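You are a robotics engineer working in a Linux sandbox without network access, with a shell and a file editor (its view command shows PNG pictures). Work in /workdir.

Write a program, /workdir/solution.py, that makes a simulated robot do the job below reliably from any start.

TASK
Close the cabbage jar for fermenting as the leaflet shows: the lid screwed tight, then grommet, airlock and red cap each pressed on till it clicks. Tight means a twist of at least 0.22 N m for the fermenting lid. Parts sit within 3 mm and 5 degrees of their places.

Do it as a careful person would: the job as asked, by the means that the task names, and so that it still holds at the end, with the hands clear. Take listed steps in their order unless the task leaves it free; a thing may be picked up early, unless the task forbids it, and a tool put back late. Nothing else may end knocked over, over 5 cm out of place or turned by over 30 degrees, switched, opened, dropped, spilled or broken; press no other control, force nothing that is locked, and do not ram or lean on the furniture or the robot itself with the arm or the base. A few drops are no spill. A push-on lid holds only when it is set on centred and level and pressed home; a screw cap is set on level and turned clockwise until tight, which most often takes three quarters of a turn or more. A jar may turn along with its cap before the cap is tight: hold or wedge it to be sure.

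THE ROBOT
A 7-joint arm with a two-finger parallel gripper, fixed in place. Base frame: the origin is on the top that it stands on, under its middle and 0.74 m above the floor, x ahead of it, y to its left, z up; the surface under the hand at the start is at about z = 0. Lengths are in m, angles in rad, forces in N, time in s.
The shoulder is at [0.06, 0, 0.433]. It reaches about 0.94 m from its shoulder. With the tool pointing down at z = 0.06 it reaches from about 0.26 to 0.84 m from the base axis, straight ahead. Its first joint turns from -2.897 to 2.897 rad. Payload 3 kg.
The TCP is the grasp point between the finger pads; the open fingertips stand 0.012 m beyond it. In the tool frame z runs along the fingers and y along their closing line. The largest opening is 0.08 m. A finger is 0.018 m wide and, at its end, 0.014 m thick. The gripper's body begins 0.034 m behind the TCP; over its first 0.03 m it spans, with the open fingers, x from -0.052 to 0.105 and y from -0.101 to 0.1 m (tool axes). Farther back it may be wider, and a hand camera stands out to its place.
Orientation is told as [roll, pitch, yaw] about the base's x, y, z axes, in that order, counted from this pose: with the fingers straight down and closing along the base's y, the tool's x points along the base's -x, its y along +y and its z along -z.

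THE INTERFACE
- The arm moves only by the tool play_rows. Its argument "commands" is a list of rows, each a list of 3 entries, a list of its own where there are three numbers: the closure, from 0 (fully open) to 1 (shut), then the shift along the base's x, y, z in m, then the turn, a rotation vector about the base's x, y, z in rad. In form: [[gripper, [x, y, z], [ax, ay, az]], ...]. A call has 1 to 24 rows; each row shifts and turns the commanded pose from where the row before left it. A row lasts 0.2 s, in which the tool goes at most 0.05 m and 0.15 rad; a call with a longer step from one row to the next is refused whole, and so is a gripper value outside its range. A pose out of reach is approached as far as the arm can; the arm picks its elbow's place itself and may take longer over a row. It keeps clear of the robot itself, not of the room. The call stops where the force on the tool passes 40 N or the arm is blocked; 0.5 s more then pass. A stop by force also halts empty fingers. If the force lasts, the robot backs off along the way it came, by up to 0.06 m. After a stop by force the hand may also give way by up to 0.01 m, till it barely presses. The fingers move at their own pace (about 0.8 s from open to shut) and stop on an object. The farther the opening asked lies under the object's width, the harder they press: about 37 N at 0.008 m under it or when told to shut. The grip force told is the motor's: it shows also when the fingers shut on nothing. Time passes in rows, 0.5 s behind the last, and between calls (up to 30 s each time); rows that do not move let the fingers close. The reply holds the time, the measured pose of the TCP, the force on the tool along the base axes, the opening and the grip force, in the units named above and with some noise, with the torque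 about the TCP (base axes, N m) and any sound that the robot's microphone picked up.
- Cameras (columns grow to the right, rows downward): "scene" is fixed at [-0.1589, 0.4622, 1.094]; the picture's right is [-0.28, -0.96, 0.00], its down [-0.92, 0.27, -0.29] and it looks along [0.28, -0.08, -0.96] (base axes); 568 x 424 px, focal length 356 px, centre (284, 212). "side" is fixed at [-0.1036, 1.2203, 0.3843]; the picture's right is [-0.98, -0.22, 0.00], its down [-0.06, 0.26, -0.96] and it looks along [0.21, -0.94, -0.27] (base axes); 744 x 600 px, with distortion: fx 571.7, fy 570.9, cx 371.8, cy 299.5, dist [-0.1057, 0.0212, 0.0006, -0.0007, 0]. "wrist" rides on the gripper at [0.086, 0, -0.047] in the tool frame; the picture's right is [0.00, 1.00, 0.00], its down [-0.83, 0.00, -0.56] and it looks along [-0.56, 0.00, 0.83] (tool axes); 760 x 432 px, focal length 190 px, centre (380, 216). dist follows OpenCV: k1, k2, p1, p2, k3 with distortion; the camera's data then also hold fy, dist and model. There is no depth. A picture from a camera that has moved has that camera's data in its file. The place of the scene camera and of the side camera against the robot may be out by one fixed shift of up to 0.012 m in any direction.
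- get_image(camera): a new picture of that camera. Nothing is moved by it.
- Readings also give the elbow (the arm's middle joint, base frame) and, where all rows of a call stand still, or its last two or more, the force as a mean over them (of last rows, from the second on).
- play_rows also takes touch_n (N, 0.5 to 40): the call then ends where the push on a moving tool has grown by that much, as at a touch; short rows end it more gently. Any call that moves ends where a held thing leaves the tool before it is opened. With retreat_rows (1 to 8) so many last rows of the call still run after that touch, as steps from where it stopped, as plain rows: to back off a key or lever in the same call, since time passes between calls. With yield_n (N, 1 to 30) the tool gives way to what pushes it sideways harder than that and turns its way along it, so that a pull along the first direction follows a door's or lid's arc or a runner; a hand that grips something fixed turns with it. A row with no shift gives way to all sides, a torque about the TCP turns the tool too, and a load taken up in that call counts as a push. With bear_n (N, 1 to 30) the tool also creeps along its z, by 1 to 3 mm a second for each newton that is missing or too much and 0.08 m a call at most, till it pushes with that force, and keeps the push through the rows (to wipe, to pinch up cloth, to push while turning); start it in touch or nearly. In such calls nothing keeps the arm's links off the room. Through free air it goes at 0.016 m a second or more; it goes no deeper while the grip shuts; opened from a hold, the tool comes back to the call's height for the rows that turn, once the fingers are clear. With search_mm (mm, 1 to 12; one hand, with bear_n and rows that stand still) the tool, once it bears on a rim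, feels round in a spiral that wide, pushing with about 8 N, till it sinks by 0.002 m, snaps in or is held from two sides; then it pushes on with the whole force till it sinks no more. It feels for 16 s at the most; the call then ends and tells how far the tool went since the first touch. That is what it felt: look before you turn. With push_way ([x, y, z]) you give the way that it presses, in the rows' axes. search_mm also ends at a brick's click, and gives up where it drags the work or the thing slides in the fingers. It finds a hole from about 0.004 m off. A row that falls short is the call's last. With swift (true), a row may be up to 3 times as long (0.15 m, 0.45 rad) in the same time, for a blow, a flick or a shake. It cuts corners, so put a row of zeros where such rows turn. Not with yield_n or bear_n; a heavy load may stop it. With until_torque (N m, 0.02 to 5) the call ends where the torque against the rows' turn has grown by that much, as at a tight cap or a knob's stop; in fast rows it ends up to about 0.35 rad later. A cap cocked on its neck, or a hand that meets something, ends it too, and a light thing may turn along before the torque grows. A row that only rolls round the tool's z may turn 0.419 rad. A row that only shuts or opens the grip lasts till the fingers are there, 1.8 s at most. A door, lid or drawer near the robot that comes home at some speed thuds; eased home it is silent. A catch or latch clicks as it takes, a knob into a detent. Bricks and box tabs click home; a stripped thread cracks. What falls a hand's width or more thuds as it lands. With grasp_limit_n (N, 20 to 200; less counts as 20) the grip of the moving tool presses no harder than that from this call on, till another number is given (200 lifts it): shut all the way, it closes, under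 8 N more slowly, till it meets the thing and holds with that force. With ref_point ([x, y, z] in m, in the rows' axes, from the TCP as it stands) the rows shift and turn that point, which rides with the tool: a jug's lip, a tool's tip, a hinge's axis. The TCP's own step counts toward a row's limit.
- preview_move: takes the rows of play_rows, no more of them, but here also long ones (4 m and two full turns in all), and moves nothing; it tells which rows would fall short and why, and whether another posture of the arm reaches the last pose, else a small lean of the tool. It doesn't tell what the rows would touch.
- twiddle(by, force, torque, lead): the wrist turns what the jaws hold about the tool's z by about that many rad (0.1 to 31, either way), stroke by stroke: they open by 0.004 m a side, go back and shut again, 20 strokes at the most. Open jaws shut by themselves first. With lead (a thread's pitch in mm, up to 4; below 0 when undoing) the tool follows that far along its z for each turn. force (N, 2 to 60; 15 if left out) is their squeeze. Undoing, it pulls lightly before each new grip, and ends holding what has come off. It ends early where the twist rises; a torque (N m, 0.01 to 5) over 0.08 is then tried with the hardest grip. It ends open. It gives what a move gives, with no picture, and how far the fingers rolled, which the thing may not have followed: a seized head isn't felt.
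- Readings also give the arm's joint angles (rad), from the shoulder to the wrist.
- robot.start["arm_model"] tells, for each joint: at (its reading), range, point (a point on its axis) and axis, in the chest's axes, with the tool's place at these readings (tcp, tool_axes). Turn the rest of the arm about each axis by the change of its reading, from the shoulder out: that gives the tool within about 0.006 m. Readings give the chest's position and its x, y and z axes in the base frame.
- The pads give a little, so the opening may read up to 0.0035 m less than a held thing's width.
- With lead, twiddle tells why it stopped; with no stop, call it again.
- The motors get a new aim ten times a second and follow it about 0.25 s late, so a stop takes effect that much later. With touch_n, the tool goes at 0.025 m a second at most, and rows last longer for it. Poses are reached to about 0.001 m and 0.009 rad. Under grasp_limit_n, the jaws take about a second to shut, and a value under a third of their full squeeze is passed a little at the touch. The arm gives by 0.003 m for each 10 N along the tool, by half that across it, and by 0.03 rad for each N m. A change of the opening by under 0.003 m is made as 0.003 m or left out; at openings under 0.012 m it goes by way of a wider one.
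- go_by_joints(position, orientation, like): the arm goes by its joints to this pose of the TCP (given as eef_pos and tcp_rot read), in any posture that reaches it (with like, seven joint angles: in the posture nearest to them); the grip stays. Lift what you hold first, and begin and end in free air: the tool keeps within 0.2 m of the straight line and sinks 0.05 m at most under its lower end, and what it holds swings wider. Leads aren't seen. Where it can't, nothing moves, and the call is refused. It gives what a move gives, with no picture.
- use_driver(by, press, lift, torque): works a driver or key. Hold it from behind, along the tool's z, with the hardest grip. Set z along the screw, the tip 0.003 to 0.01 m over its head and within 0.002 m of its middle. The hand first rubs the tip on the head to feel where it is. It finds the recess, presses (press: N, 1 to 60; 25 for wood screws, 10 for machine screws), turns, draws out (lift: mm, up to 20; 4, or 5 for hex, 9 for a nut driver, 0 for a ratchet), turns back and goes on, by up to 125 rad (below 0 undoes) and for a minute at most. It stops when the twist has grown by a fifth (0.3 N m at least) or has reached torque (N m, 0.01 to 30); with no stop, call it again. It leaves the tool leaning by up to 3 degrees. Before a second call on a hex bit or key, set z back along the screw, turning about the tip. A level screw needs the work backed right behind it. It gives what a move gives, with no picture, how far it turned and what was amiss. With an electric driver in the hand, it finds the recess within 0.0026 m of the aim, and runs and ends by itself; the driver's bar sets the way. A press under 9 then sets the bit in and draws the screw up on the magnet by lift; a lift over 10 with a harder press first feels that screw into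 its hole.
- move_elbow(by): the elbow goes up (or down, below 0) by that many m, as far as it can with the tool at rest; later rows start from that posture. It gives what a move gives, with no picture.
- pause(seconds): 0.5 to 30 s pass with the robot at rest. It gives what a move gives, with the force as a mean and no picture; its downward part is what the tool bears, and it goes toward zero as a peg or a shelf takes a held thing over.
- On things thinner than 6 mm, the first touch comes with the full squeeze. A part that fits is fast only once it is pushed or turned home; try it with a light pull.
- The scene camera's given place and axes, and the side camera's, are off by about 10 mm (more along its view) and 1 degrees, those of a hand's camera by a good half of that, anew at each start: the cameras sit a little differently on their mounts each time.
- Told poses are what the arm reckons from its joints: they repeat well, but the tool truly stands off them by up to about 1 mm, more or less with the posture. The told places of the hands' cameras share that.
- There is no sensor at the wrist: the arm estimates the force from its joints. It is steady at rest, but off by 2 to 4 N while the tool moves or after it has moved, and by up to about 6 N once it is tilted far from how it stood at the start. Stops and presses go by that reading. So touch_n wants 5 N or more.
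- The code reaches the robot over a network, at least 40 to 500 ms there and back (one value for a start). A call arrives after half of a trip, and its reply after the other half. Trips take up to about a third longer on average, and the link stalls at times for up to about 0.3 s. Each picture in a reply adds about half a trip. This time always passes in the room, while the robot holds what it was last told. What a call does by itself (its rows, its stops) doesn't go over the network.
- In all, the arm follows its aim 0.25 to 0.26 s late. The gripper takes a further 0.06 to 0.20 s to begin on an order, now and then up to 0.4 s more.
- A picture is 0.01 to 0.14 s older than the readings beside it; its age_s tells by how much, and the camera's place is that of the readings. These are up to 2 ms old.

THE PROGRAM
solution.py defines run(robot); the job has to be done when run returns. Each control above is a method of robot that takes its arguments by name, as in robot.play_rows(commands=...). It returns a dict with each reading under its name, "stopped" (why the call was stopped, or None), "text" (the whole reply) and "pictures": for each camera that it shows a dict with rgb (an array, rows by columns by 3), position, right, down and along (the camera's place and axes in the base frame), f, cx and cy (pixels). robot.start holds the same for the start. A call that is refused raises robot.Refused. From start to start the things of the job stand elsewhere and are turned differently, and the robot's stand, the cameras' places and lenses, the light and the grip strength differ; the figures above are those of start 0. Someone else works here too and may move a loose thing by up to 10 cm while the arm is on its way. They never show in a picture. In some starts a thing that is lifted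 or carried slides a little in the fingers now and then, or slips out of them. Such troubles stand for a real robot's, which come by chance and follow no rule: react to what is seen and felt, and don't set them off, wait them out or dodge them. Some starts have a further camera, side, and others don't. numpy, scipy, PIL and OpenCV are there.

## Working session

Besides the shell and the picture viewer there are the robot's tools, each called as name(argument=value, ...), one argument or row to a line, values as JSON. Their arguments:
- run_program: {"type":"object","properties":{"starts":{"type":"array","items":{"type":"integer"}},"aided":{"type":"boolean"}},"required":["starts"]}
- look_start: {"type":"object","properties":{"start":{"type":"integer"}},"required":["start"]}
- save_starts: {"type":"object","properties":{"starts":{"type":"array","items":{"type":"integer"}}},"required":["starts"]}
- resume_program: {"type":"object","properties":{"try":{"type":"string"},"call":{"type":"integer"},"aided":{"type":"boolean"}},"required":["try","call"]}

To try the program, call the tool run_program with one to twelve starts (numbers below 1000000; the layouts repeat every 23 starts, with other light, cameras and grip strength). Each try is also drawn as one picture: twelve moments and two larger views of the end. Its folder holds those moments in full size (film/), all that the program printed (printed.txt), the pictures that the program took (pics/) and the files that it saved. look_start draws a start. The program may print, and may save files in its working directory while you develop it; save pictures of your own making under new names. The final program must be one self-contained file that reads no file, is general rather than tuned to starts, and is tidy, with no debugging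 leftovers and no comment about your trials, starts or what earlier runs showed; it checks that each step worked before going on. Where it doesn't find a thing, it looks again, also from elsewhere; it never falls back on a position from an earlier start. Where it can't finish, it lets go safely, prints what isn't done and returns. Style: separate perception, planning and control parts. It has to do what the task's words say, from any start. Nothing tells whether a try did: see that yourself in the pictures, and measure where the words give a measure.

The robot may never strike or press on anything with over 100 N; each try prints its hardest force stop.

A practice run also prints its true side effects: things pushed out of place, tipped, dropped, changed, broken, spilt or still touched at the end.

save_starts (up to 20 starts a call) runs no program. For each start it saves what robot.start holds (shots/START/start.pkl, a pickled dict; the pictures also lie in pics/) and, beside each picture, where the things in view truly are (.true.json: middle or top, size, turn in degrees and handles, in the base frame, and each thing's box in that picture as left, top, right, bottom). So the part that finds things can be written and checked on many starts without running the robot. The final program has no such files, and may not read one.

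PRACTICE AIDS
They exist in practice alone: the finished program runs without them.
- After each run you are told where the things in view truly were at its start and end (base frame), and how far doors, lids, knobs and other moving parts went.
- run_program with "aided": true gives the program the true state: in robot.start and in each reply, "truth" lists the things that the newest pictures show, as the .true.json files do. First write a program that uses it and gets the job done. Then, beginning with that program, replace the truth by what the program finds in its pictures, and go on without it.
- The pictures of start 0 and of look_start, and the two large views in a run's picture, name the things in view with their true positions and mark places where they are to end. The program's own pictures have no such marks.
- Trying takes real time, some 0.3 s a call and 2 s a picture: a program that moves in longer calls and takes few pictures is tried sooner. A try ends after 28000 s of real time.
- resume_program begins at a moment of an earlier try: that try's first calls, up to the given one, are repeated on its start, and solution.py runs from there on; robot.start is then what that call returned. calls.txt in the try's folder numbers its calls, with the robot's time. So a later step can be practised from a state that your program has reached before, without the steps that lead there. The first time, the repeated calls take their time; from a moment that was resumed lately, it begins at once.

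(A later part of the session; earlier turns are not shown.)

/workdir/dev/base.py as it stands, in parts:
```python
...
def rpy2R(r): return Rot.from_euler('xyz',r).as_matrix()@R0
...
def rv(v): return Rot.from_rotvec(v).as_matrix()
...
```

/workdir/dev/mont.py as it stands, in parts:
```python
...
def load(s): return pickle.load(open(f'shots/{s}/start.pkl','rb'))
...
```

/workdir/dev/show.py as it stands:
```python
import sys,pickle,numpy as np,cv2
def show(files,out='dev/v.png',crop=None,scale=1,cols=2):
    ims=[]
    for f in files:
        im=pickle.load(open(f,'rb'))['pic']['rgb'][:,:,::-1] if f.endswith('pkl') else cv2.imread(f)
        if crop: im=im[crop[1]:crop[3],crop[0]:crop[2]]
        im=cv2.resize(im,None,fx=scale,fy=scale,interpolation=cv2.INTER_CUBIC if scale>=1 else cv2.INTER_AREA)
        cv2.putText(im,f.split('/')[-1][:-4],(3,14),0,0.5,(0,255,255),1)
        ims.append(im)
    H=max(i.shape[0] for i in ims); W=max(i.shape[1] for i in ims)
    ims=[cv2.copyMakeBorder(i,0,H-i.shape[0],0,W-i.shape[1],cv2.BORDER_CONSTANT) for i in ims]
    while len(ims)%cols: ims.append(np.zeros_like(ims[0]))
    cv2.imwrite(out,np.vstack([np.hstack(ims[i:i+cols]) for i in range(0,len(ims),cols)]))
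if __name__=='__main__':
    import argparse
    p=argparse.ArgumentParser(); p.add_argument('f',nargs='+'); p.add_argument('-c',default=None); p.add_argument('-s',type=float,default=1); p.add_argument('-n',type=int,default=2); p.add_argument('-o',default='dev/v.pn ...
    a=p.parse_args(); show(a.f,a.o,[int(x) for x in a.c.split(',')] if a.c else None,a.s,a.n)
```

run_program(
  starts=[6],
  aided=true,
)

```text
start 6: the program ran to its end; ended at 110 s after 83 calls; force stops 4, the hardest at 40 N; side effects: none; picture: runs/005_start6/film.png
truly, at the start (base frame, m): cabbage jar middle [0.43, 0.543, 0.075], turned 108.0 degrees; cabbage follower middle [0.166, 0.58, 0.023], turned 160.0 degrees; stoneware weight middle [0.192, 0.804, 0.014], turned -120.0 degrees; jar gasket middle [0.369, 0.743, 0.018], turned -90.0 degrees; airlock bell middle [0.26, 0.136, 0.018], turned -154.0 degrees; fermenting lid middle [0.392, 0.268, 0.019], turned 101.0 degrees; lid grommet middle [0.276, 0.564, 0.009], turned -154.0 degrees; airlock body middle [0.206, 0.41, 0.018], turned 28.0 degrees; airlock cap middle [0.45, 0.084, 0.006], turned -38.0 degrees; airlock block middle [0.26, 0.29, 0.012], turned -90.0 degrees
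truly, at the end (base frame, m): cabbage jar middle [0.425, 0.526, 0.075], turned 120.0 degrees; cabbage follower middle [0.166, 0.58, 0.023], turned 160.0 degrees; stoneware weight middle [0.192, 0.804, 0.014], turned -120.0 degrees; jar gasket middle [0.369, 0.743, 0.018], turned -90.0 degrees; airlock bell middle [0.26, 0.136, 0.018], turned -154.0 degrees; fermenting lid middle [0.392, 0.268, 0.019], turned 101.0 degrees; lid grommet middle [0.276, 0.564, 0.009], turned -154.0 degrees; airlock body middle [0.206, 0.41, 0.018], turned 28.0 degrees; airlock cap middle [0.45, 0.084, 0.006], turned -38.0 degrees; sauerkraut leaflet middle [0.614, 0.205, 0.133], turned -93.0 degrees; airlock block middle [0.26, 0.29, 0.012], turned -90.0 degrees
 -0.12] w 0.0799 ff 0.0 stop stopped in row 6: the force on the tool passed its limit at 40 N (the readings are from after the stop); the commanded pose is now the measured one
jar t 59.4 p [0.4022, 0.4932, 0.2003] r [0.001, -0.199, 0.967] F [0.0, -0.9, 0.7] M [0.05, -0.04, 0.1] w 0.0799 ff 0.0 stop None
jar t 61.5 p [0.3964, 0.4858, 0.1802] r [-0.002, -0.697, 0.965] F [0.2, -1.4, 0.7] M [0.09, -0.05, 0.05] w 0.0799 ff 0.0 stop None
body t 70.8 p [0.1823, 0.3787, 0.0854] r [-0.002, -0.199, 0.931] F [1.3, 0.1, 0.4] M [0.0, 0.13, 0.0] w 0.0799 ff 0.0 stop None
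body t 71.9 p [0.1914, 0.3909, 0.0804] r [0.0, -0.391, 0.929] F [-1.8, -0.9, -0.9] M [0.2, -0.31, -0.17] w 0.0799 ff 0.0 stop None
lid t 80.7 p [0.3804, 0.2303, 0.0885] r [0.0, -0.199, 1.279] F [-1.0, -1.0, 0.4] M [0.12, -0.14, 0.06] w 0.0799 ff 0.0 stop None
lid t 82.6 p [0.3786, 0.22, 0.0703] r [0.005, -0.698, 1.276] F [-1.0, -0.9, -1.2] M [0.28, -0.28, -0.16] w 0.0799 ff 0.1 stop None
STOP stopped in row 6: the force on the tool passed its limit at 40 N (the readings are from after the stop); the commanded pose is now the measured one
grommet t 91.8 p [0.2788, 0.525, 0.1181] r [-0.007, -0.197, 1.608] F [-2.8, -2.1, 2.2] M [0.17, -0.42, 0.16] w 0.0799 ff 0.1 stop stopped in row 6: the force on the tool passed its limit at 40 N (the readings are from after the stop); the commanded pose is now the measured one
STOP stopped in row 2: the force on the tool passed its limit at 40 N (the readings are from after the stop); the commanded pose is now the measured one
grommet t 92.8 p [0.2803, 0.5281, 0.1183] r [-0.019, -0.235, 1.599] F [2.3, 1.8, 0.2] M [-0.05, 0.16, 0.11] w 0.0799 ff 0.1 stop stopped in row 2: the force on the tool passed its limit at 40 N (the readings are from after the stop); the commanded pose is now the measured one
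STOP stopped in row 2: the force on the tool passed its limit at 40 N (the readings are from after the stop); the commanded pose is now the measured one
cap t 102.3 p [0.4109, 0.0764, 0.0614] r [0.002, -0.201, 0.213] F [-0.4, -1.2, -0.7] M [0.12, -0.07, 0.0] w 0.0799 ff 0.1 stop None
cap t 103.2 p [0.418, 0.0778, 0.0631] r [0.0, -0.269, 0.213] F [-0.3, -1.3, -0.3] M [0.28, -0.09, 0.02] w 0.0799 ff 0.1 stop None
bell t 108.2 p [0.3562, 0.0888, 0.2798] r [-0.018, -0.237, 1.068] F [0.0, -0.9, 0.0] M [0.31, -0.12, -0.01] w 0.0799 ff 0.1 stop None
bell t 109.1 p [0.3562, 0.0888, 0.2798] r [-0.018, -0.237, 1.068] F [0.0, -0.9, 0.0] M [0.31, -0.11, -0.02] w 0.0799 ff 0.1 stop None
```

```bash
cd /workdir; R=runs/005_start6; head -8 $R/printed.txt | cut -c1-200; python3 dev/show.py $R/follower1.pkl $R/weight0.pkl $R/weight1.pkl $R/gasket0.pkl $R/jar1.pkl $R/jar2.pkl $R/body1.pkl $R/lid1.pkl $R/lid2.pkl -c 220,60,540,340 -s 1.7 -n 3
```

```text
follower t 32.5 p [0.1589, 0.5405, 0.0959] r [0.003, -0.204, 1.388] F [0.0, -0.4, -1.4] M [0.13, -0.03, -0.13] w 0.0799 ff 0.0 stop None
follower t 36.0 p [0.1662, 0.5804, 0.0764] r [0.003, -0.7, 1.391] F [0.2, -2.2, -0.6] M [0.24, -0.06, 0.03] w 0.0799 ff 0.1 stop None
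weight t 42.3 p [0.1857, 0.7653, 0.0782] r [0.002, -0.196, 1.408] F [0.1, -1.8, 0.7] M [0.26, -0.14, 0.08] w 0.0799 ff 0.0 stop None
weight t 44.2 p [0.1919, 0.8042, 0.0704] r [0.002, -0.7, 1.403] F [1.4, -2.6, 0.0] M [0.28, 0.18, 0.02] w 0.0799 ff 0.1 stop None
gasket t 51.9 p [0.3552, 0.7055, 0.0701] r [0.0, -0.202, 1.178] F [-0.2, -0.2, -1.0] M [0.03, -0.14, 0.12] w 0.0799 ff 0.1 stop None
STOP stopped in row 6: the force on the tool passed its limit at 40 N (the readings are from after the stop); the commanded pose is now the measured one
gasket t 54.0 p [0.3401, 0.6857, 0.0762] r [-0.099, -0.653, 1.242] F [-0.5, -1.1, 1.8] M [0.17, -0.15, -0.12] w 0.0799 ff 0.0 stop stopped in row 6: the force on the tool passed its limit at 40 N (the
jar t 59.4 p [0.4022, 0.4932, 0.2003] r [0.001, -0.199, 0.967] F [0.0, -0.9, 0.7] M [0.05, -0.04, 0.1] w 0.0799 ff 0.0 stop None
```

View /workdir/dev/v.png

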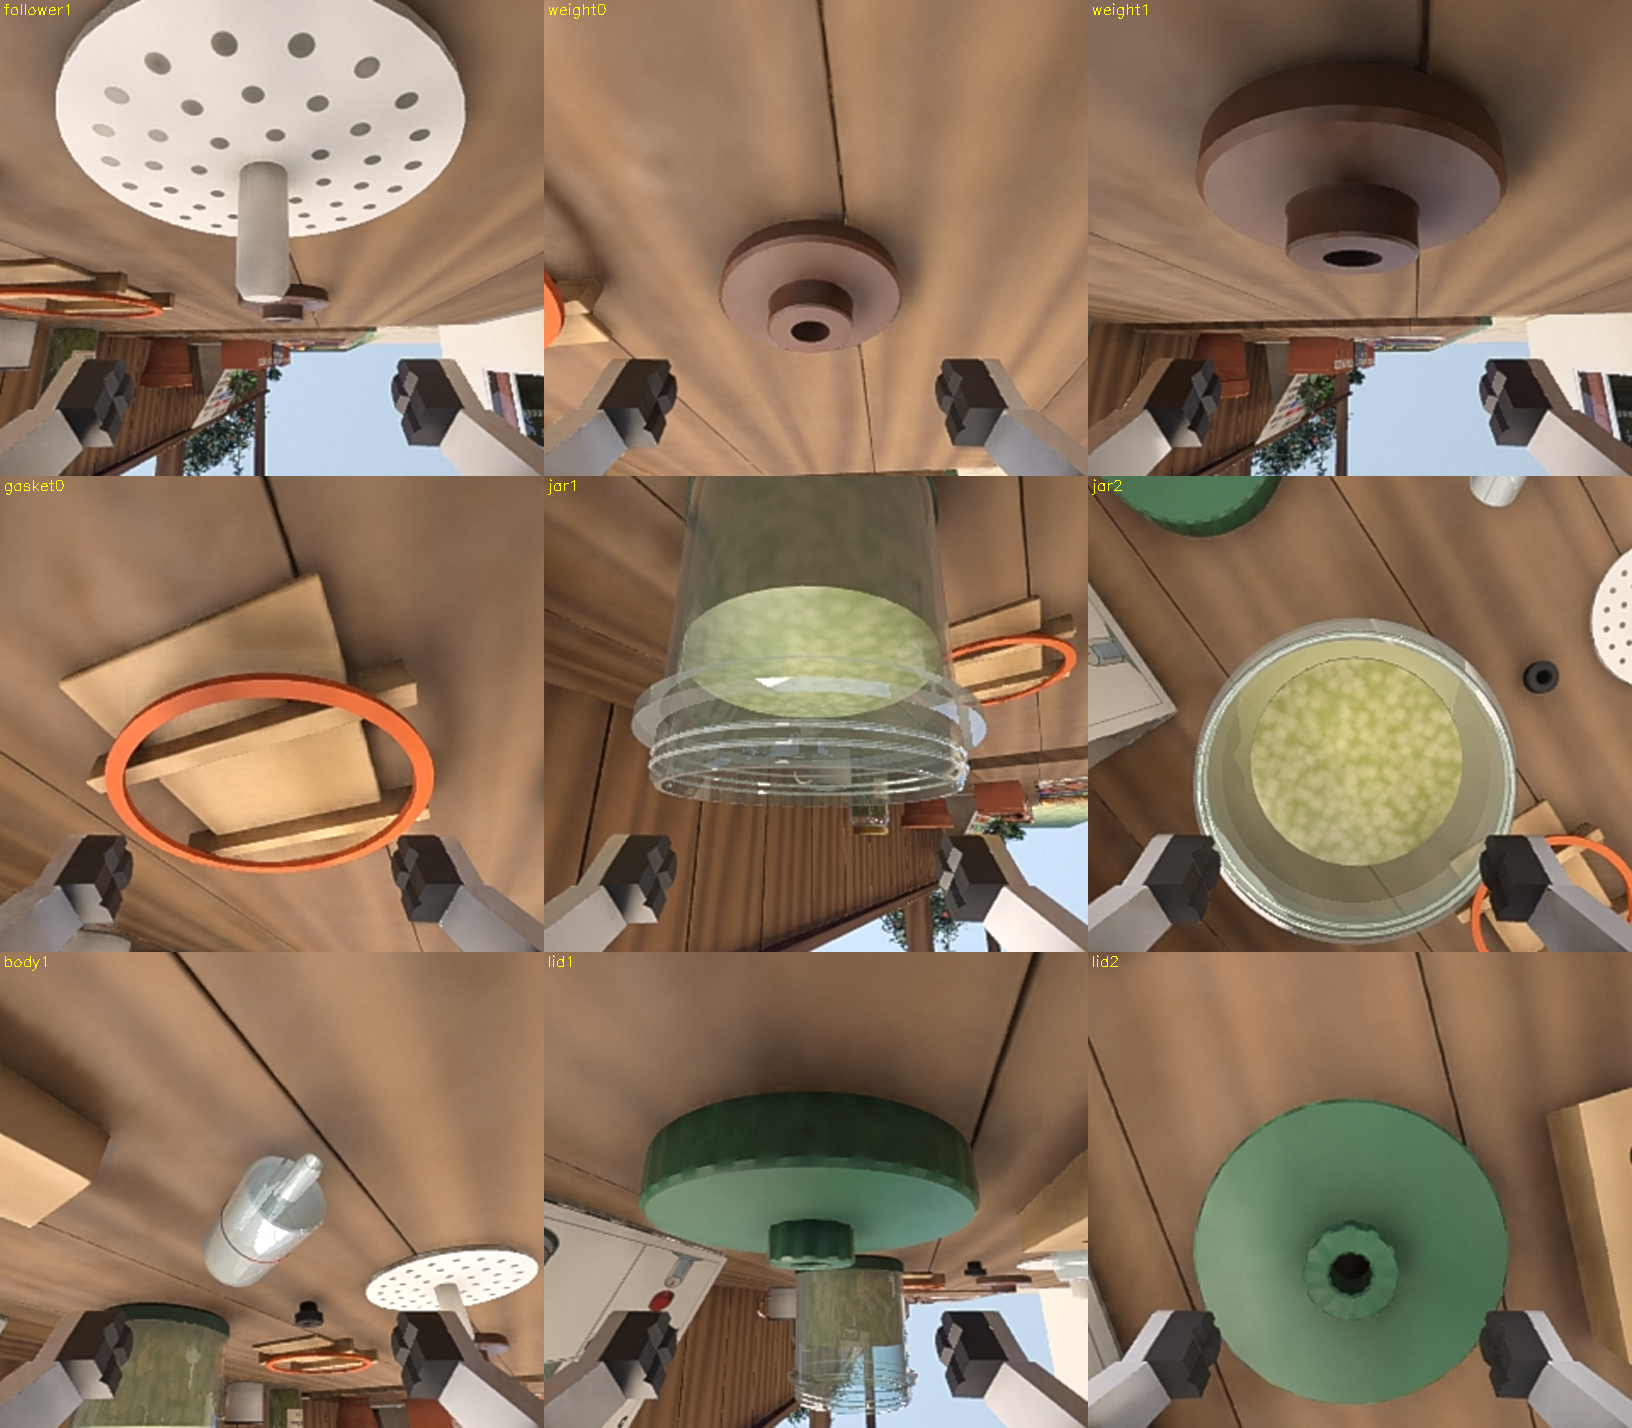

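View /workdir/runs/005_start6/film.png

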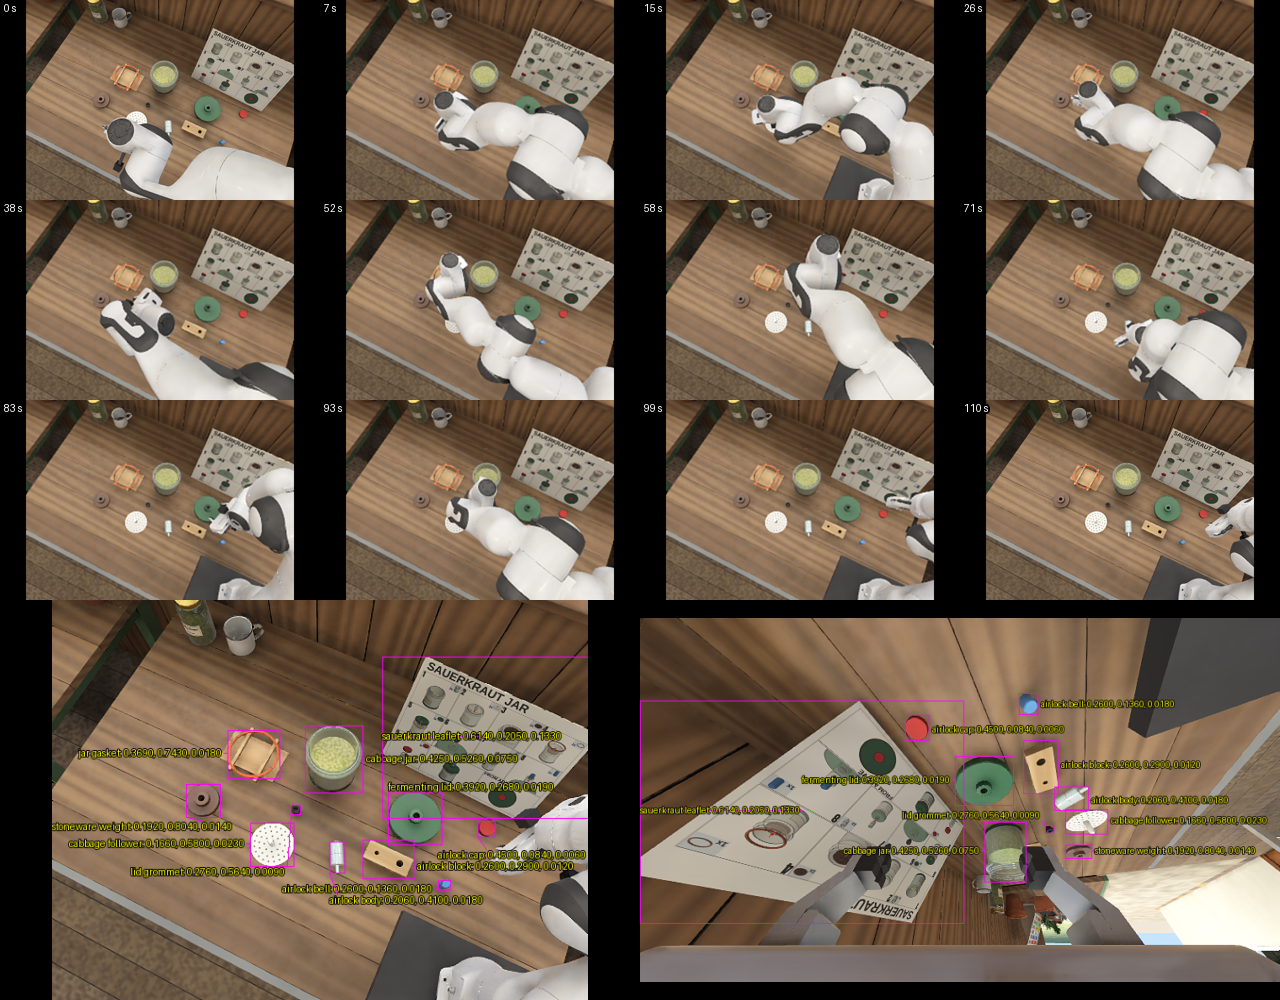

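```bash
cd /workdir; cat > dev/cal0.py <<'E'
import pickle,numpy as np,cv2
from scipy.spatial.transform import Rotation as Rot
from scipy.optimize import least_squares
from base import *
R='../runs/005_start6/'
V=[pickle.load(open(R+f'cal{i}.pkl','rb')) for i in range(7)]
def cam(v,d=np.zeros(7)):
    p=v['pic']; M=np.array([p['right'],p['down'],p['along']]).T
    M=Rot.from_matrix(M).as_matrix()
    return p['position']+M@d[:3], M@rv(d[3:6]), p['f']*(1+d[6]),p['cx'],p['cy']
def proj(c,X):
    q=(X-c[0])@c[1]; return np.c_[c[2]*q[:,0]/q[:,2]+c[3]-.5,c[2]*q[:,1]/q[:,2]+c[4]-.5]
def back(c,uv,z):
    d=np.c_[(uv[:,0]+.5-c[3])/c[2],(uv[:,1]+.5-c[4])/c[2],np.ones(len(uv))]@c[1].T
    return c[0]+d*((z-c[0][2])/d[:,2])[:,None]
def dots(v):
    g=v['pic']['rgb'].astype(np.float32).mean(2); rgb=v['pic']['rgb'].astype(np.float32)
    cl=cv2.morphologyEx(g,cv2.MORPH_CLOSE,cv2.getStructuringElement(2,(15,15)))
    dark=1-g/cl
    n,l,s,c=cv2.connectedComponentsWithStats((dark>0.15).astype(np.uint8))
    out=[]
    for i in range(1,n):
        if not 4<s[i,4]<150 or max(s[i,2:4])>15: continue
        m=cv2.dilate((l==i).astype(np.uint8),np.ones((3,3)))>0
        ring=(cv2.dilate(m.astype(np.uint8),np.ones((3,3)))>0)&~m
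        col=rgb[ring]; 
        if (col[:,2]/col[:,0]).min()<0.85 or col.min()<130: continue
        y,x=np.nonzero(m); w=np.maximum(dark[m]-0.03,0); out.append([x@w/w.sum(),y@w/w.sum()])
    return np.array(out)
if __name__=='__main__':
  for v in V:
    p=v['pic']; M=np.array([p['right'],p['down'],p['along']]).T; Rt=rpy2R(v['last']['tcp_rot'])
    print(np.round(Rt.T@(p['position']-v['last']['eef_pos']),4),np.round((Rt.T@M).T.ravel(),4),p['f'])
  D=[dots(v) for v in V]; print([len(d) for d in D])
  P=[back(cam(v),d,0.004) for v,d in zip(V,D)]
  c0=P[1].mean(0); r=np.hypot(*(P[1]-c0)[:,:2].T); a=np.degrees(np.arctan2(*(P[1]-c0)[:,1::-1].T))
  print(c0); print(sorted(zip(np.round(r,3).tolist(),np.round(a).tolist())))
  print([np.round(p.mean(0),4) for p in P])
E
cd dev; python3 cal0.py
```

```text
[ 0.0854 -0.0006 -0.0476] [-1.100e-03  1.000e+00  2.000e-04 -8.275e-01 -9.000e-04 -5.615e-01
 -5.614e-01 -8.000e-04  8.275e-01] 190.3
[ 0.0856 -0.0007 -0.0479] [-7.0000e-04  1.0001e+00 -1.8000e-03 -8.2690e-01 -1.6000e-03 -5.6240e-01
 -5.6230e-01  1.2000e-03  8.2700e-01] 190.3
[ 0.0863 -0.0007 -0.0479] [-4.000e-04  1.000e+00 -2.300e-03 -8.273e-01 -1.600e-03 -5.616e-01
 -5.616e-01  1.600e-03  8.274e-01] 190.3
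[ 0.0861  0.0001 -0.048 ] [ 3.000e-04  1.000e+00 -0.000e+00 -8.260e-01  2.000e-04 -5.637e-01
 -5.636e-01  1.000e-04  8.260e-01] 190.3
[ 0.086   0.0008 -0.0479] [-6.0000e-04  1.0001e+00  5.0000e-04 -8.2660e-01 -3.0000e-04 -5.6280e-01
 -5.6280e-01 -9.0000e-04  8.2670e-01] 190.3
[ 0.085   0.0001 -0.048 ] [ 3.000e-04  1.000e+00  2.000e-04 -8.272e-01  4.000e-04 -5.617e-01
 -5.617e-01 -0.000e+00  8.273e-01] 190.3
[ 0.085   0.0001 -0.0476] [-4.000e-04  1.000e+00  4.000e-04 -8.276e-01 -1.000e-04 -5.614e-01
 -5.615e-01 -6.000e-04  8.276e-01] 190.3
[40, 37, 37, 40, 38, 42, 43]
[0.1679158  0.56979476 0.004     ]
[(0.016, -114.0), (0.017, -58.0), (0.019, -167.0), (0.02, -8.0), (0.022, 148.0), (0.023, 34.0), (0.03, -127.0), (0.03, -98.0), (0.03, -69.0), (0.031, -40.0), (0.032, -155.0), (0.033, -13.0), (0.033, 178.0), (0.035, 12.0), (0.035, 153.0), (0.037, 36.0), (0.037, 129.0), (0.038, 59.0), (0.038, 105.0), (0.042, -112.0), (0.042, -92.0), (0.043, -132.0), (0.043, -72.0), (0.043, -53.0), (0.044, -151.0), (0.044, -34.0), (0.045, -170.0), (0.046, -15.0), (0.046, 172.0), (0.047, 3.0), (0.048, 154.0), (0.049, 20.0), (0.049, 137.0), (0.05, 37.0), (0.05, 120.0), (0.051, 54.0), (0.051, 104.0)]
[array([0.1685, 0.5734, 0.004 ]), array([0.1679, 0.5698, 0.004 ]), array([0.1682, 0.5757, 0.004 ]), array([0.1732, 0.5779, 0.004 ]), array([0.1654, 0.5878, 0.004 ]), array([0.1655, 0.5516, 0.004 ]), array([0.1637, 0.5711, 0.004 ])]
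```

```bash
cd /workdir/dev; cat > cal1.py <<'E'
from cal0 import *
D=[dots(v) for v in V]
def pat(x):
    out=[]
    for r,n,ph in zip(x[3:6],(8,14,20),x[6:9]):
        a=ph+np.arange(n)*2*np.pi/n; out.append(np.c_[x[0]+r*np.cos(a),x[1]+r*np.sin(a),np.full(n,x[2])])
    return np.vstack(out)
x=np.array([0.1679,0.5745,0.004,0.02,0.0335,0.047,np.radians(-114),np.radians(-98),np.radians(-92)])
idx=[]
for v,d in zip(V,D):
    P=back(cam(v),d,0.004)[:,:2]; Q=pat(x)[:,:2]
    best=None
    for dx in np.arange(-.02,.02,.001):
        for dy in np.arange(-.02,.02,.001):
            e=np.linalg.norm(P[:,None]-Q-[dx,dy],axis=2); s=np.minimum(e.min(1),0.004).sum()
            if best is None or s<best[0]: best=(s,e.argmin(1),e.min(1)<0.004,dx,dy)
    idx.append(best[1:3]); print(best[0],best[2].sum(),best[3:])
def res(y,fixf):
    d=np.r_[y[9:15],0 if fixf else y[15]]
    return np.concatenate([(proj(cam(v,d),pat(y)[i[k]])-dd[k]).ravel() for v,dd,(i,k) in zip(V,D,idx)])
for fixf in (False,True):
    s=least_squares(res,np.r_[x,np.zeros(7)],args=(fixf,),loss='soft_l1',f_scale=.3,x_scale=1e-3)
    print(np.round(s.x,5),np.degrees(s.x[6:9]),np.std(s.fun),np.median(abs(s.fun)))
    k=0
    for (i,kk) in idx:
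        n=kk.sum()*2; print(np.round(s.fun[k:k+n].reshape(-1,2).mean(0),2),np.round(s.fun[k:k+n].std(),2)); k+=n
np.save('d6.npy',np.r_[s.x[9:15],0])
E
python3 cal1.py
```

```text
0.031083345226371746 40 (np.float64(0.0010000000000000182), np.float64(1.734723475976807e-17))
0.02962706763290166 37 (np.float64(0.0010000000000000182), np.float64(1.734723475976807e-17))
0.0331967413454368 36 (np.float64(0.004000000000000021), np.float64(0.005000000000000022))
0.03737927807916565 38 (np.float64(1.734723475976807e-17), np.float64(0.010000000000000026))
0.027665783672325295 38 (np.float64(-0.003999999999999986), np.float64(0.010000000000000026))
0.05173560448726698 36 (np.float64(-0.005999999999999988), np.float64(0.0010000000000000182))
0.036185968980710505 42 (np.float64(-0.004999999999999987), np.float64(0.0010000000000000182))
[ 0.16634  0.57944 -0.02143  0.02058  0.0342   0.04679 -1.92434 -1.69956
 -1.60987  0.00255 -0.00977  0.02255  0.0044   0.00326 -0.00333  0.00292] [-110.25677841  -97.37754207  -92.23892598] 0.1657904978483748 0.0946846739998648
[-0.05  0.14] 0.11
[-0.06  0.08] 0.11
[0.15 0.3 ] 0.14
[ 0.11 -0.23] 0.2
[ 0.02 -0.06] 0.07
[-0.17 -0.14] 0.08
[ 0.   -0.07] 0.13
[ 0.16634  0.57944 -0.02161  0.02058  0.0342   0.04679 -1.9243  -1.69952
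 -1.60984  0.00254 -0.0099   0.02313  0.00427  0.00333 -0.00336  0.     ] [-110.25419276  -97.37554169  -92.2371681 ] 0.16617565904633436 0.09644951798041745
[-0.05  0.15] 0.11
[-0.06  0.08] 0.11
[0.16 0.3 ] 0.13
[ 0.11 -0.23] 0.2
[ 0.02 -0.07] 0.07
[-0.17 -0.14] 0.08
[ 0.   -0.06] 0.13
```

```bash
cd /workdir/dev; cat > cal2.py <<'E'
from cal0 import *
V=V+[pickle.load(open(R+f'follower{i}.pkl','rb')) for i in range(2)]
D=[dots(v) for v in V]
def pat(x):
    out=[]
    for r,n,ph in zip(x[3:6],(8,14,20),x[6:9]):
        a=ph+np.arange(n)*2*np.pi/n; out.append(np.c_[x[0]+r*np.cos(a),x[1]+r*np.sin(a),np.full(n,x[2])])
    return np.vstack(out)
y=np.r_[0.16634,0.57944,0.004,0.02058,0.0342,0.04679,-1.9243,-1.69952,-1.60984,0.00254,0.0045,0.002,0.00427,0.00333,-0.00336,0]
for it in range(3):
  idx=[]
  for v,d in zip(V,D):
    e=np.linalg.norm(d[:,None]-proj(cam(v,y[9:]),pat(y)),axis=2); idx.append((e.argmin(1),e.min(1)<3))
  def res(y):
    d=np.r_[y[9:15],0]
    return np.concatenate([(proj(cam(v,d),pat(y)[i[k]])-dd[k]).ravel() for v,dd,(i,k) in zip(V,D,idx)])
  s=least_squares(res,y,loss='soft_l1',f_scale=.3,x_scale=1e-3); y=s.x
print([k.sum() for i,k in idx],np.round(s.x,5),np.std(s.fun))
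np.save('d6.npy',np.r_[s.x[9:15],0])
E
python3 cal2.py
cat > prof.py <<'E'
# rectify a picture onto the vertical plane through a part's axis and onto horizontal planes
from cal0 import *
import sys
d=np.load('d6.npy')
def ortho(name,c,W,z0,z1,res=0.0002):
    v=pickle.load(open(R+name+'.pkl','rb')); C=cam(v,d)
    u=np.r_[c[:2]-C[0][:2],0]; u/=np.linalg.norm(u); t=np.cross([0,0,1],u)
    a,z=np.meshgrid(np.arange(-W,W,res),np.arange(z1,z0,-res))
    X=np.r_[c[:2],0]+a.reshape(-1,1)*t+z.reshape(-1,1)*[0,0,1]
    uv=proj(C,X).astype(np.float32).reshape(*a.shape,2)
    return cv2.remap(v['pic']['rgb'][:,:,::-1],uv[...,0],uv[...,1],cv2.INTER_CUBIC)
def circles(name,c,L,scale=4,axis=(0,0,1),pad=12):
    v=pickle.load(open(R+name+'.pkl','rb')); C=cam(v,d)
    axis=np.array(axis,float); e1=np.cross(axis,[.3,.5,.1]); e1/=np.linalg.norm(e1); e2=np.cross(axis,e1)
    a=np.linspace(0,2*np.pi,36,endpoint=False)[:,None]
    P=np.vstack([proj(C,np.array(c)+h*axis+r*(np.cos(a)*e1+np.sin(a)*e2)) for r,h in L])
    lo=np.maximum(P.min(0).astype(int)-pad,0); hi=P.max(0).astype(int)+pad
    im=v['pic']['rgb'][lo[1]:hi[1],lo[0]:hi[0],::-1]; scale=min(540/im.shape[1],440/im.shape[0])
    im=cv2.resize(im,None,fx=scale,fy=scale,interpolation=cv2.INTER_CUBIC)
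    for p in P: cv2.circle(im,tuple(np.round(((p-lo+.5)*scale-.5)*16).astype(int)),16,(255,0,255),-1,cv2.LINE_AA,4)
    return cv2.copyMakeBorder(im,0,max(0,442-im.shape[0]),0,max(0,542-im.shape[1]),cv2.BORDER_CONSTANT)
def grid(ims,n=3):
    while len(ims)%n: ims.append(np.zeros_like(ims[0]))
    cv2.imwrite('v.png',np.vstack([np.hstack(ims[i:i+n]) for i in range(0,len(ims),n)]))
if __name__=='__main__':
    J=[(.06,.085),(.072,.127),(.064,.15),(.061,.15),(.065,0.0),(.065,.012)]
    grid([circles('follower1',[.1663,.5794,0],[(.0575,0),(.0575,.004),(.007,.004),(.007,.043),(.005,.046)]),
      circles('weight1',[.192,.804,0],[(.045,0),(.045,.012),(.043,.014),(.02,.014),(.02,.028),(.0085,.028)]),
      circles('gasket0',[.369,.743,0],[(.0725,.016),(.0725,.02),(.0645,.02)]),
      circles('jar1',[.425,.526,0],J),circles('jar2',[.425,.526,0],J),
      circles('lid1',[.392,.268,0],[(.07,0),(.07,.022),(.068,.024),(.02,.024),(.02,.038),(.008,.038)]),
      ])
E
python3 prof.py
```

```text
[np.int64(40), np.int64(37), np.int64(36), np.int64(38), np.int64(38), np.int64(36), np.int64(42), np.int64(36), np.int64(33)] [ 1.66360e-01  5.79410e-01  6.32000e-03  2.06400e-02  3.42900e-02
  4.69200e-02 -1.92547e+00 -1.70088e+00 -1.61108e+00  2.71000e-03
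  5.55000e-03 -4.40000e-04  2.22000e-03  2.80000e-03 -2.54000e-03
  0.00000e+00] 0.21028643366247166
```

View /workdir/dev/v.png

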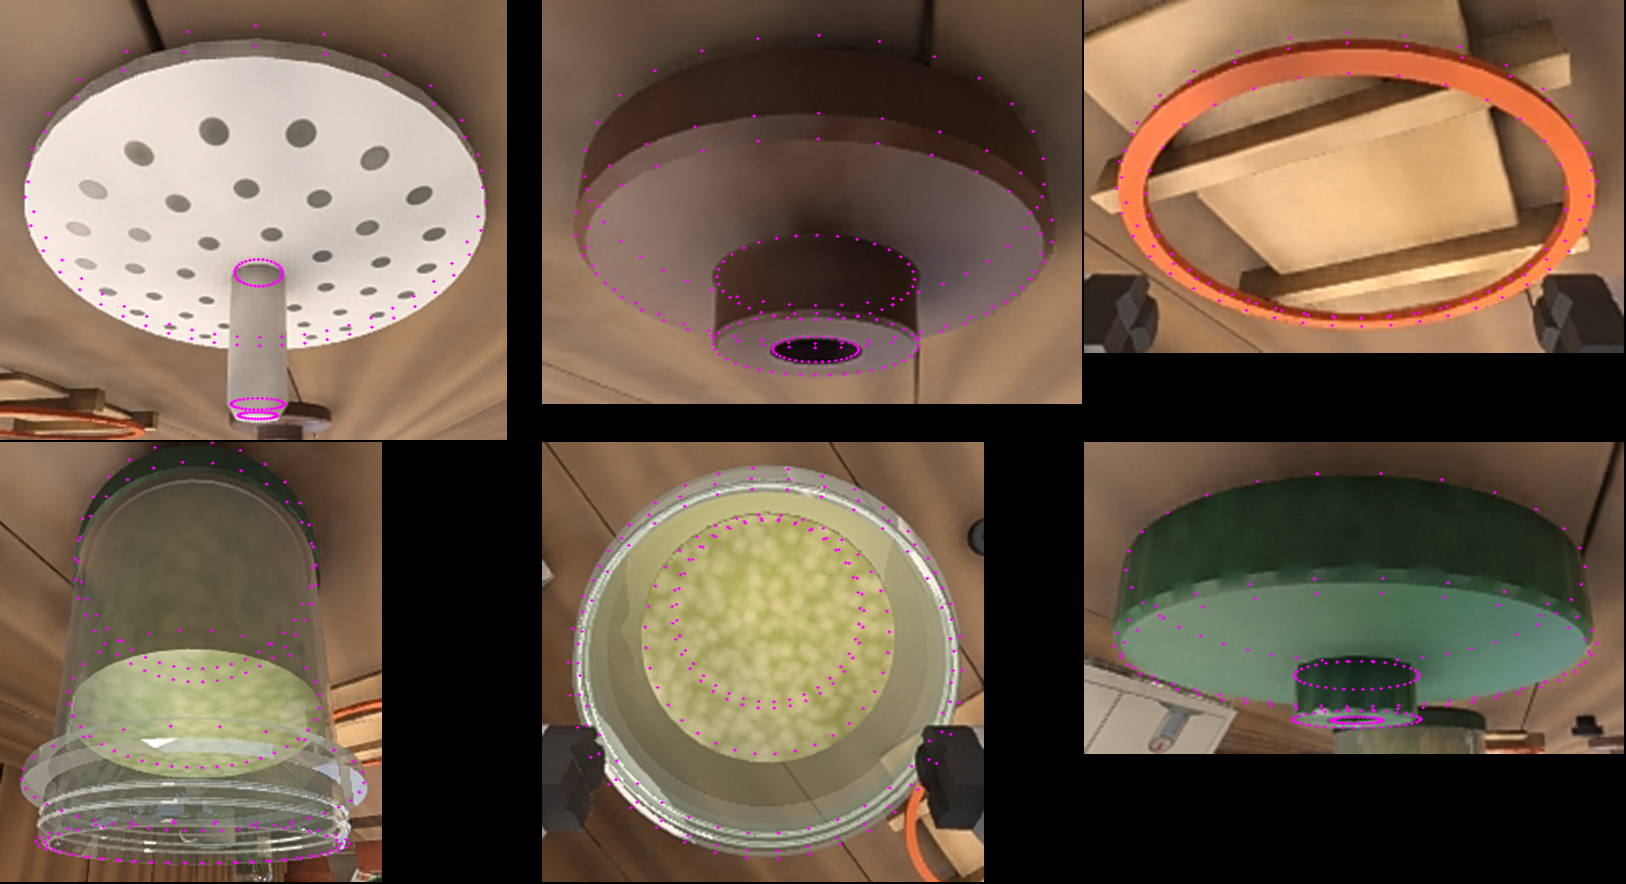

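```bash
cd /workdir/dev; cat > plate.py <<'E'
import pickle,numpy as np,cv2
def load(s): return pickle.load(open(f'../shots/{s}/start.pkl','rb'))
def proj(p,X):
    M=np.array([p['right'],p['down'],p['along']]).T; q=(X-p['position'])@M
    x=q[:,:2]/q[:,2:]
    if 'dist' in p:
        k=p['dist']; r2=(x**2).sum(1,keepdims=True); x=x*(1+k[0]*r2+k[1]*r2**2)
    return x*[p['f'],p.get('fy',p['f'])]+[p['cx']-.5,p['cy']-.5]
if __name__=='__main__':
  ims=[]
  for s in (0,2,8,9,16,17,18,20):
    p=load(s)['pictures']['scene']
    x,y=np.meshgrid(np.arange(-.25,.25,.00125),np.arange(.25,-.25,-.00125))
    uv=proj(p,np.c_[x.ravel(),y.ravel(),np.full(x.size,.1)]).astype(np.float32).reshape(*x.shape,2)
    im=cv2.remap(p['rgb'][:,:,::-1].copy(),uv[...,0],uv[...,1],cv2.INTER_CUBIC)
    for k in range(0,400,40):
        for l in range(0,400,40): cv2.circle(im,(k,l),3 if k==l==200 else 1,(0,255,255),-1)
    ims.append(im)
  top=np.vstack([np.hstack(ims[:4]),np.hstack(ims[4:])])
  ims=[]
  for s in (0,4,18,20):
    p=load(s)['pictures']['side']; c=proj(p,np.array([[0.05,0,0.1]]))[0]
    ims.append(cv2.resize(cv2.getRectSubPix(p['rgb'][:,:,::-1].copy(),(260,200),tuple(c)),(400,308),interpolation=cv2.INTER_CUBIC))
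  cv2.imwrite('v.png',np.vstack([top,np.hstack(ims)]))
E
python3 plate.py
```

```text
(no output)
```

View /workdir/dev/v.png

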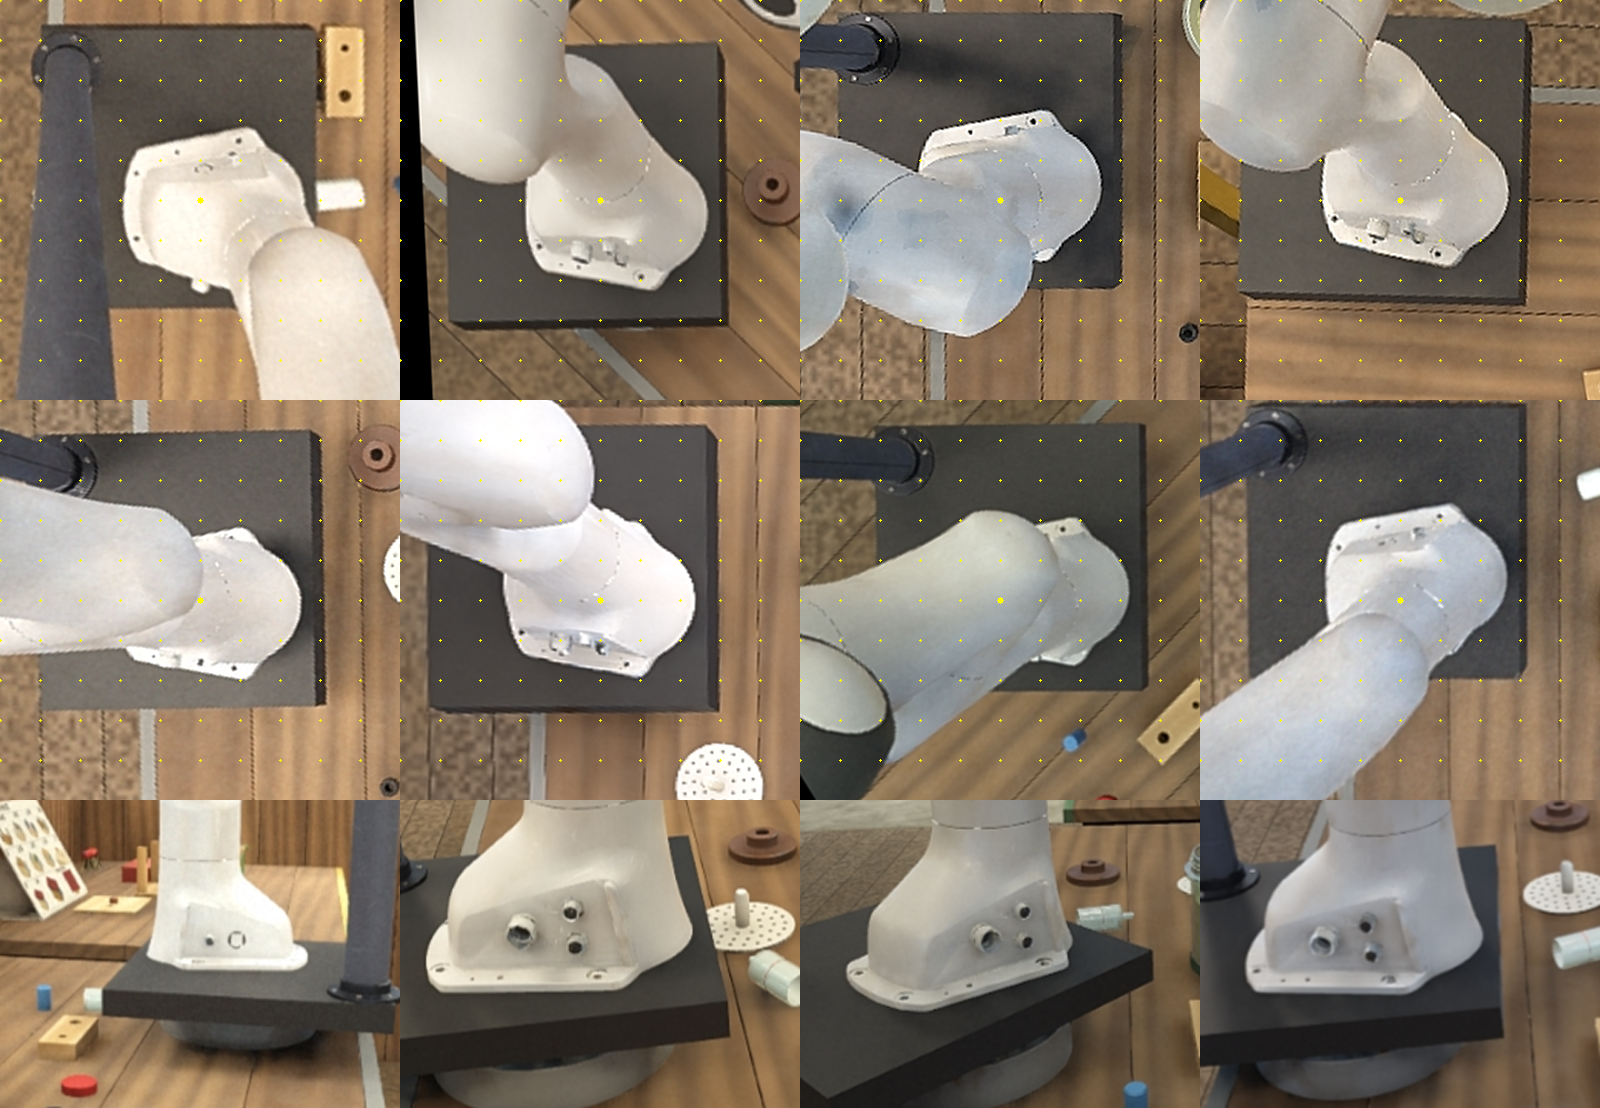

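```bash
cd /workdir/dev; cat > hand.py <<'E'
from plate import *
import json
ims=[]
for s in (0,7,9,13,15,20):
    d=load(s); p=d['pictures']['side']; t=np.array(d['eef_pos'])
    u=t+[0,0,.1]-p['position']; u[2]=0; u/=np.linalg.norm(u)
    ax=np.array([1.,0,0]) if abs(u[1])>abs(u[0]) else np.array([0,1.,0])
    a,z=np.meshgrid(np.arange(-.175,.175,.001),np.arange(.35,-.05,-.001))
    uv=proj(p,t+a.reshape(-1,1)*ax+z.reshape(-1,1)*[0,0,1]).astype(np.float32).reshape(*a.shape,2)
    im=cv2.remap(p['rgb'][:,:,::-1].copy(),uv[...,0],uv[...,1],cv2.INTER_CUBIC)
    for k in range(25,350,50):
        for l in range(0,400,50): cv2.circle(im,(k,l),3 if (k,l)==(175,350) else 1,(0,0,255),-1)
    cv2.putText(im,f'{s} {ax[:2]} {np.round(u[:2],1)}',(3,14),0,.45,(0,255,255),1)
    ims.append(im)
cv2.imwrite('v.png',np.vstack([np.hstack(ims[:3]),np.hstack(ims[3:])]))
E
python3 hand.py
```

```text
(no output)
```

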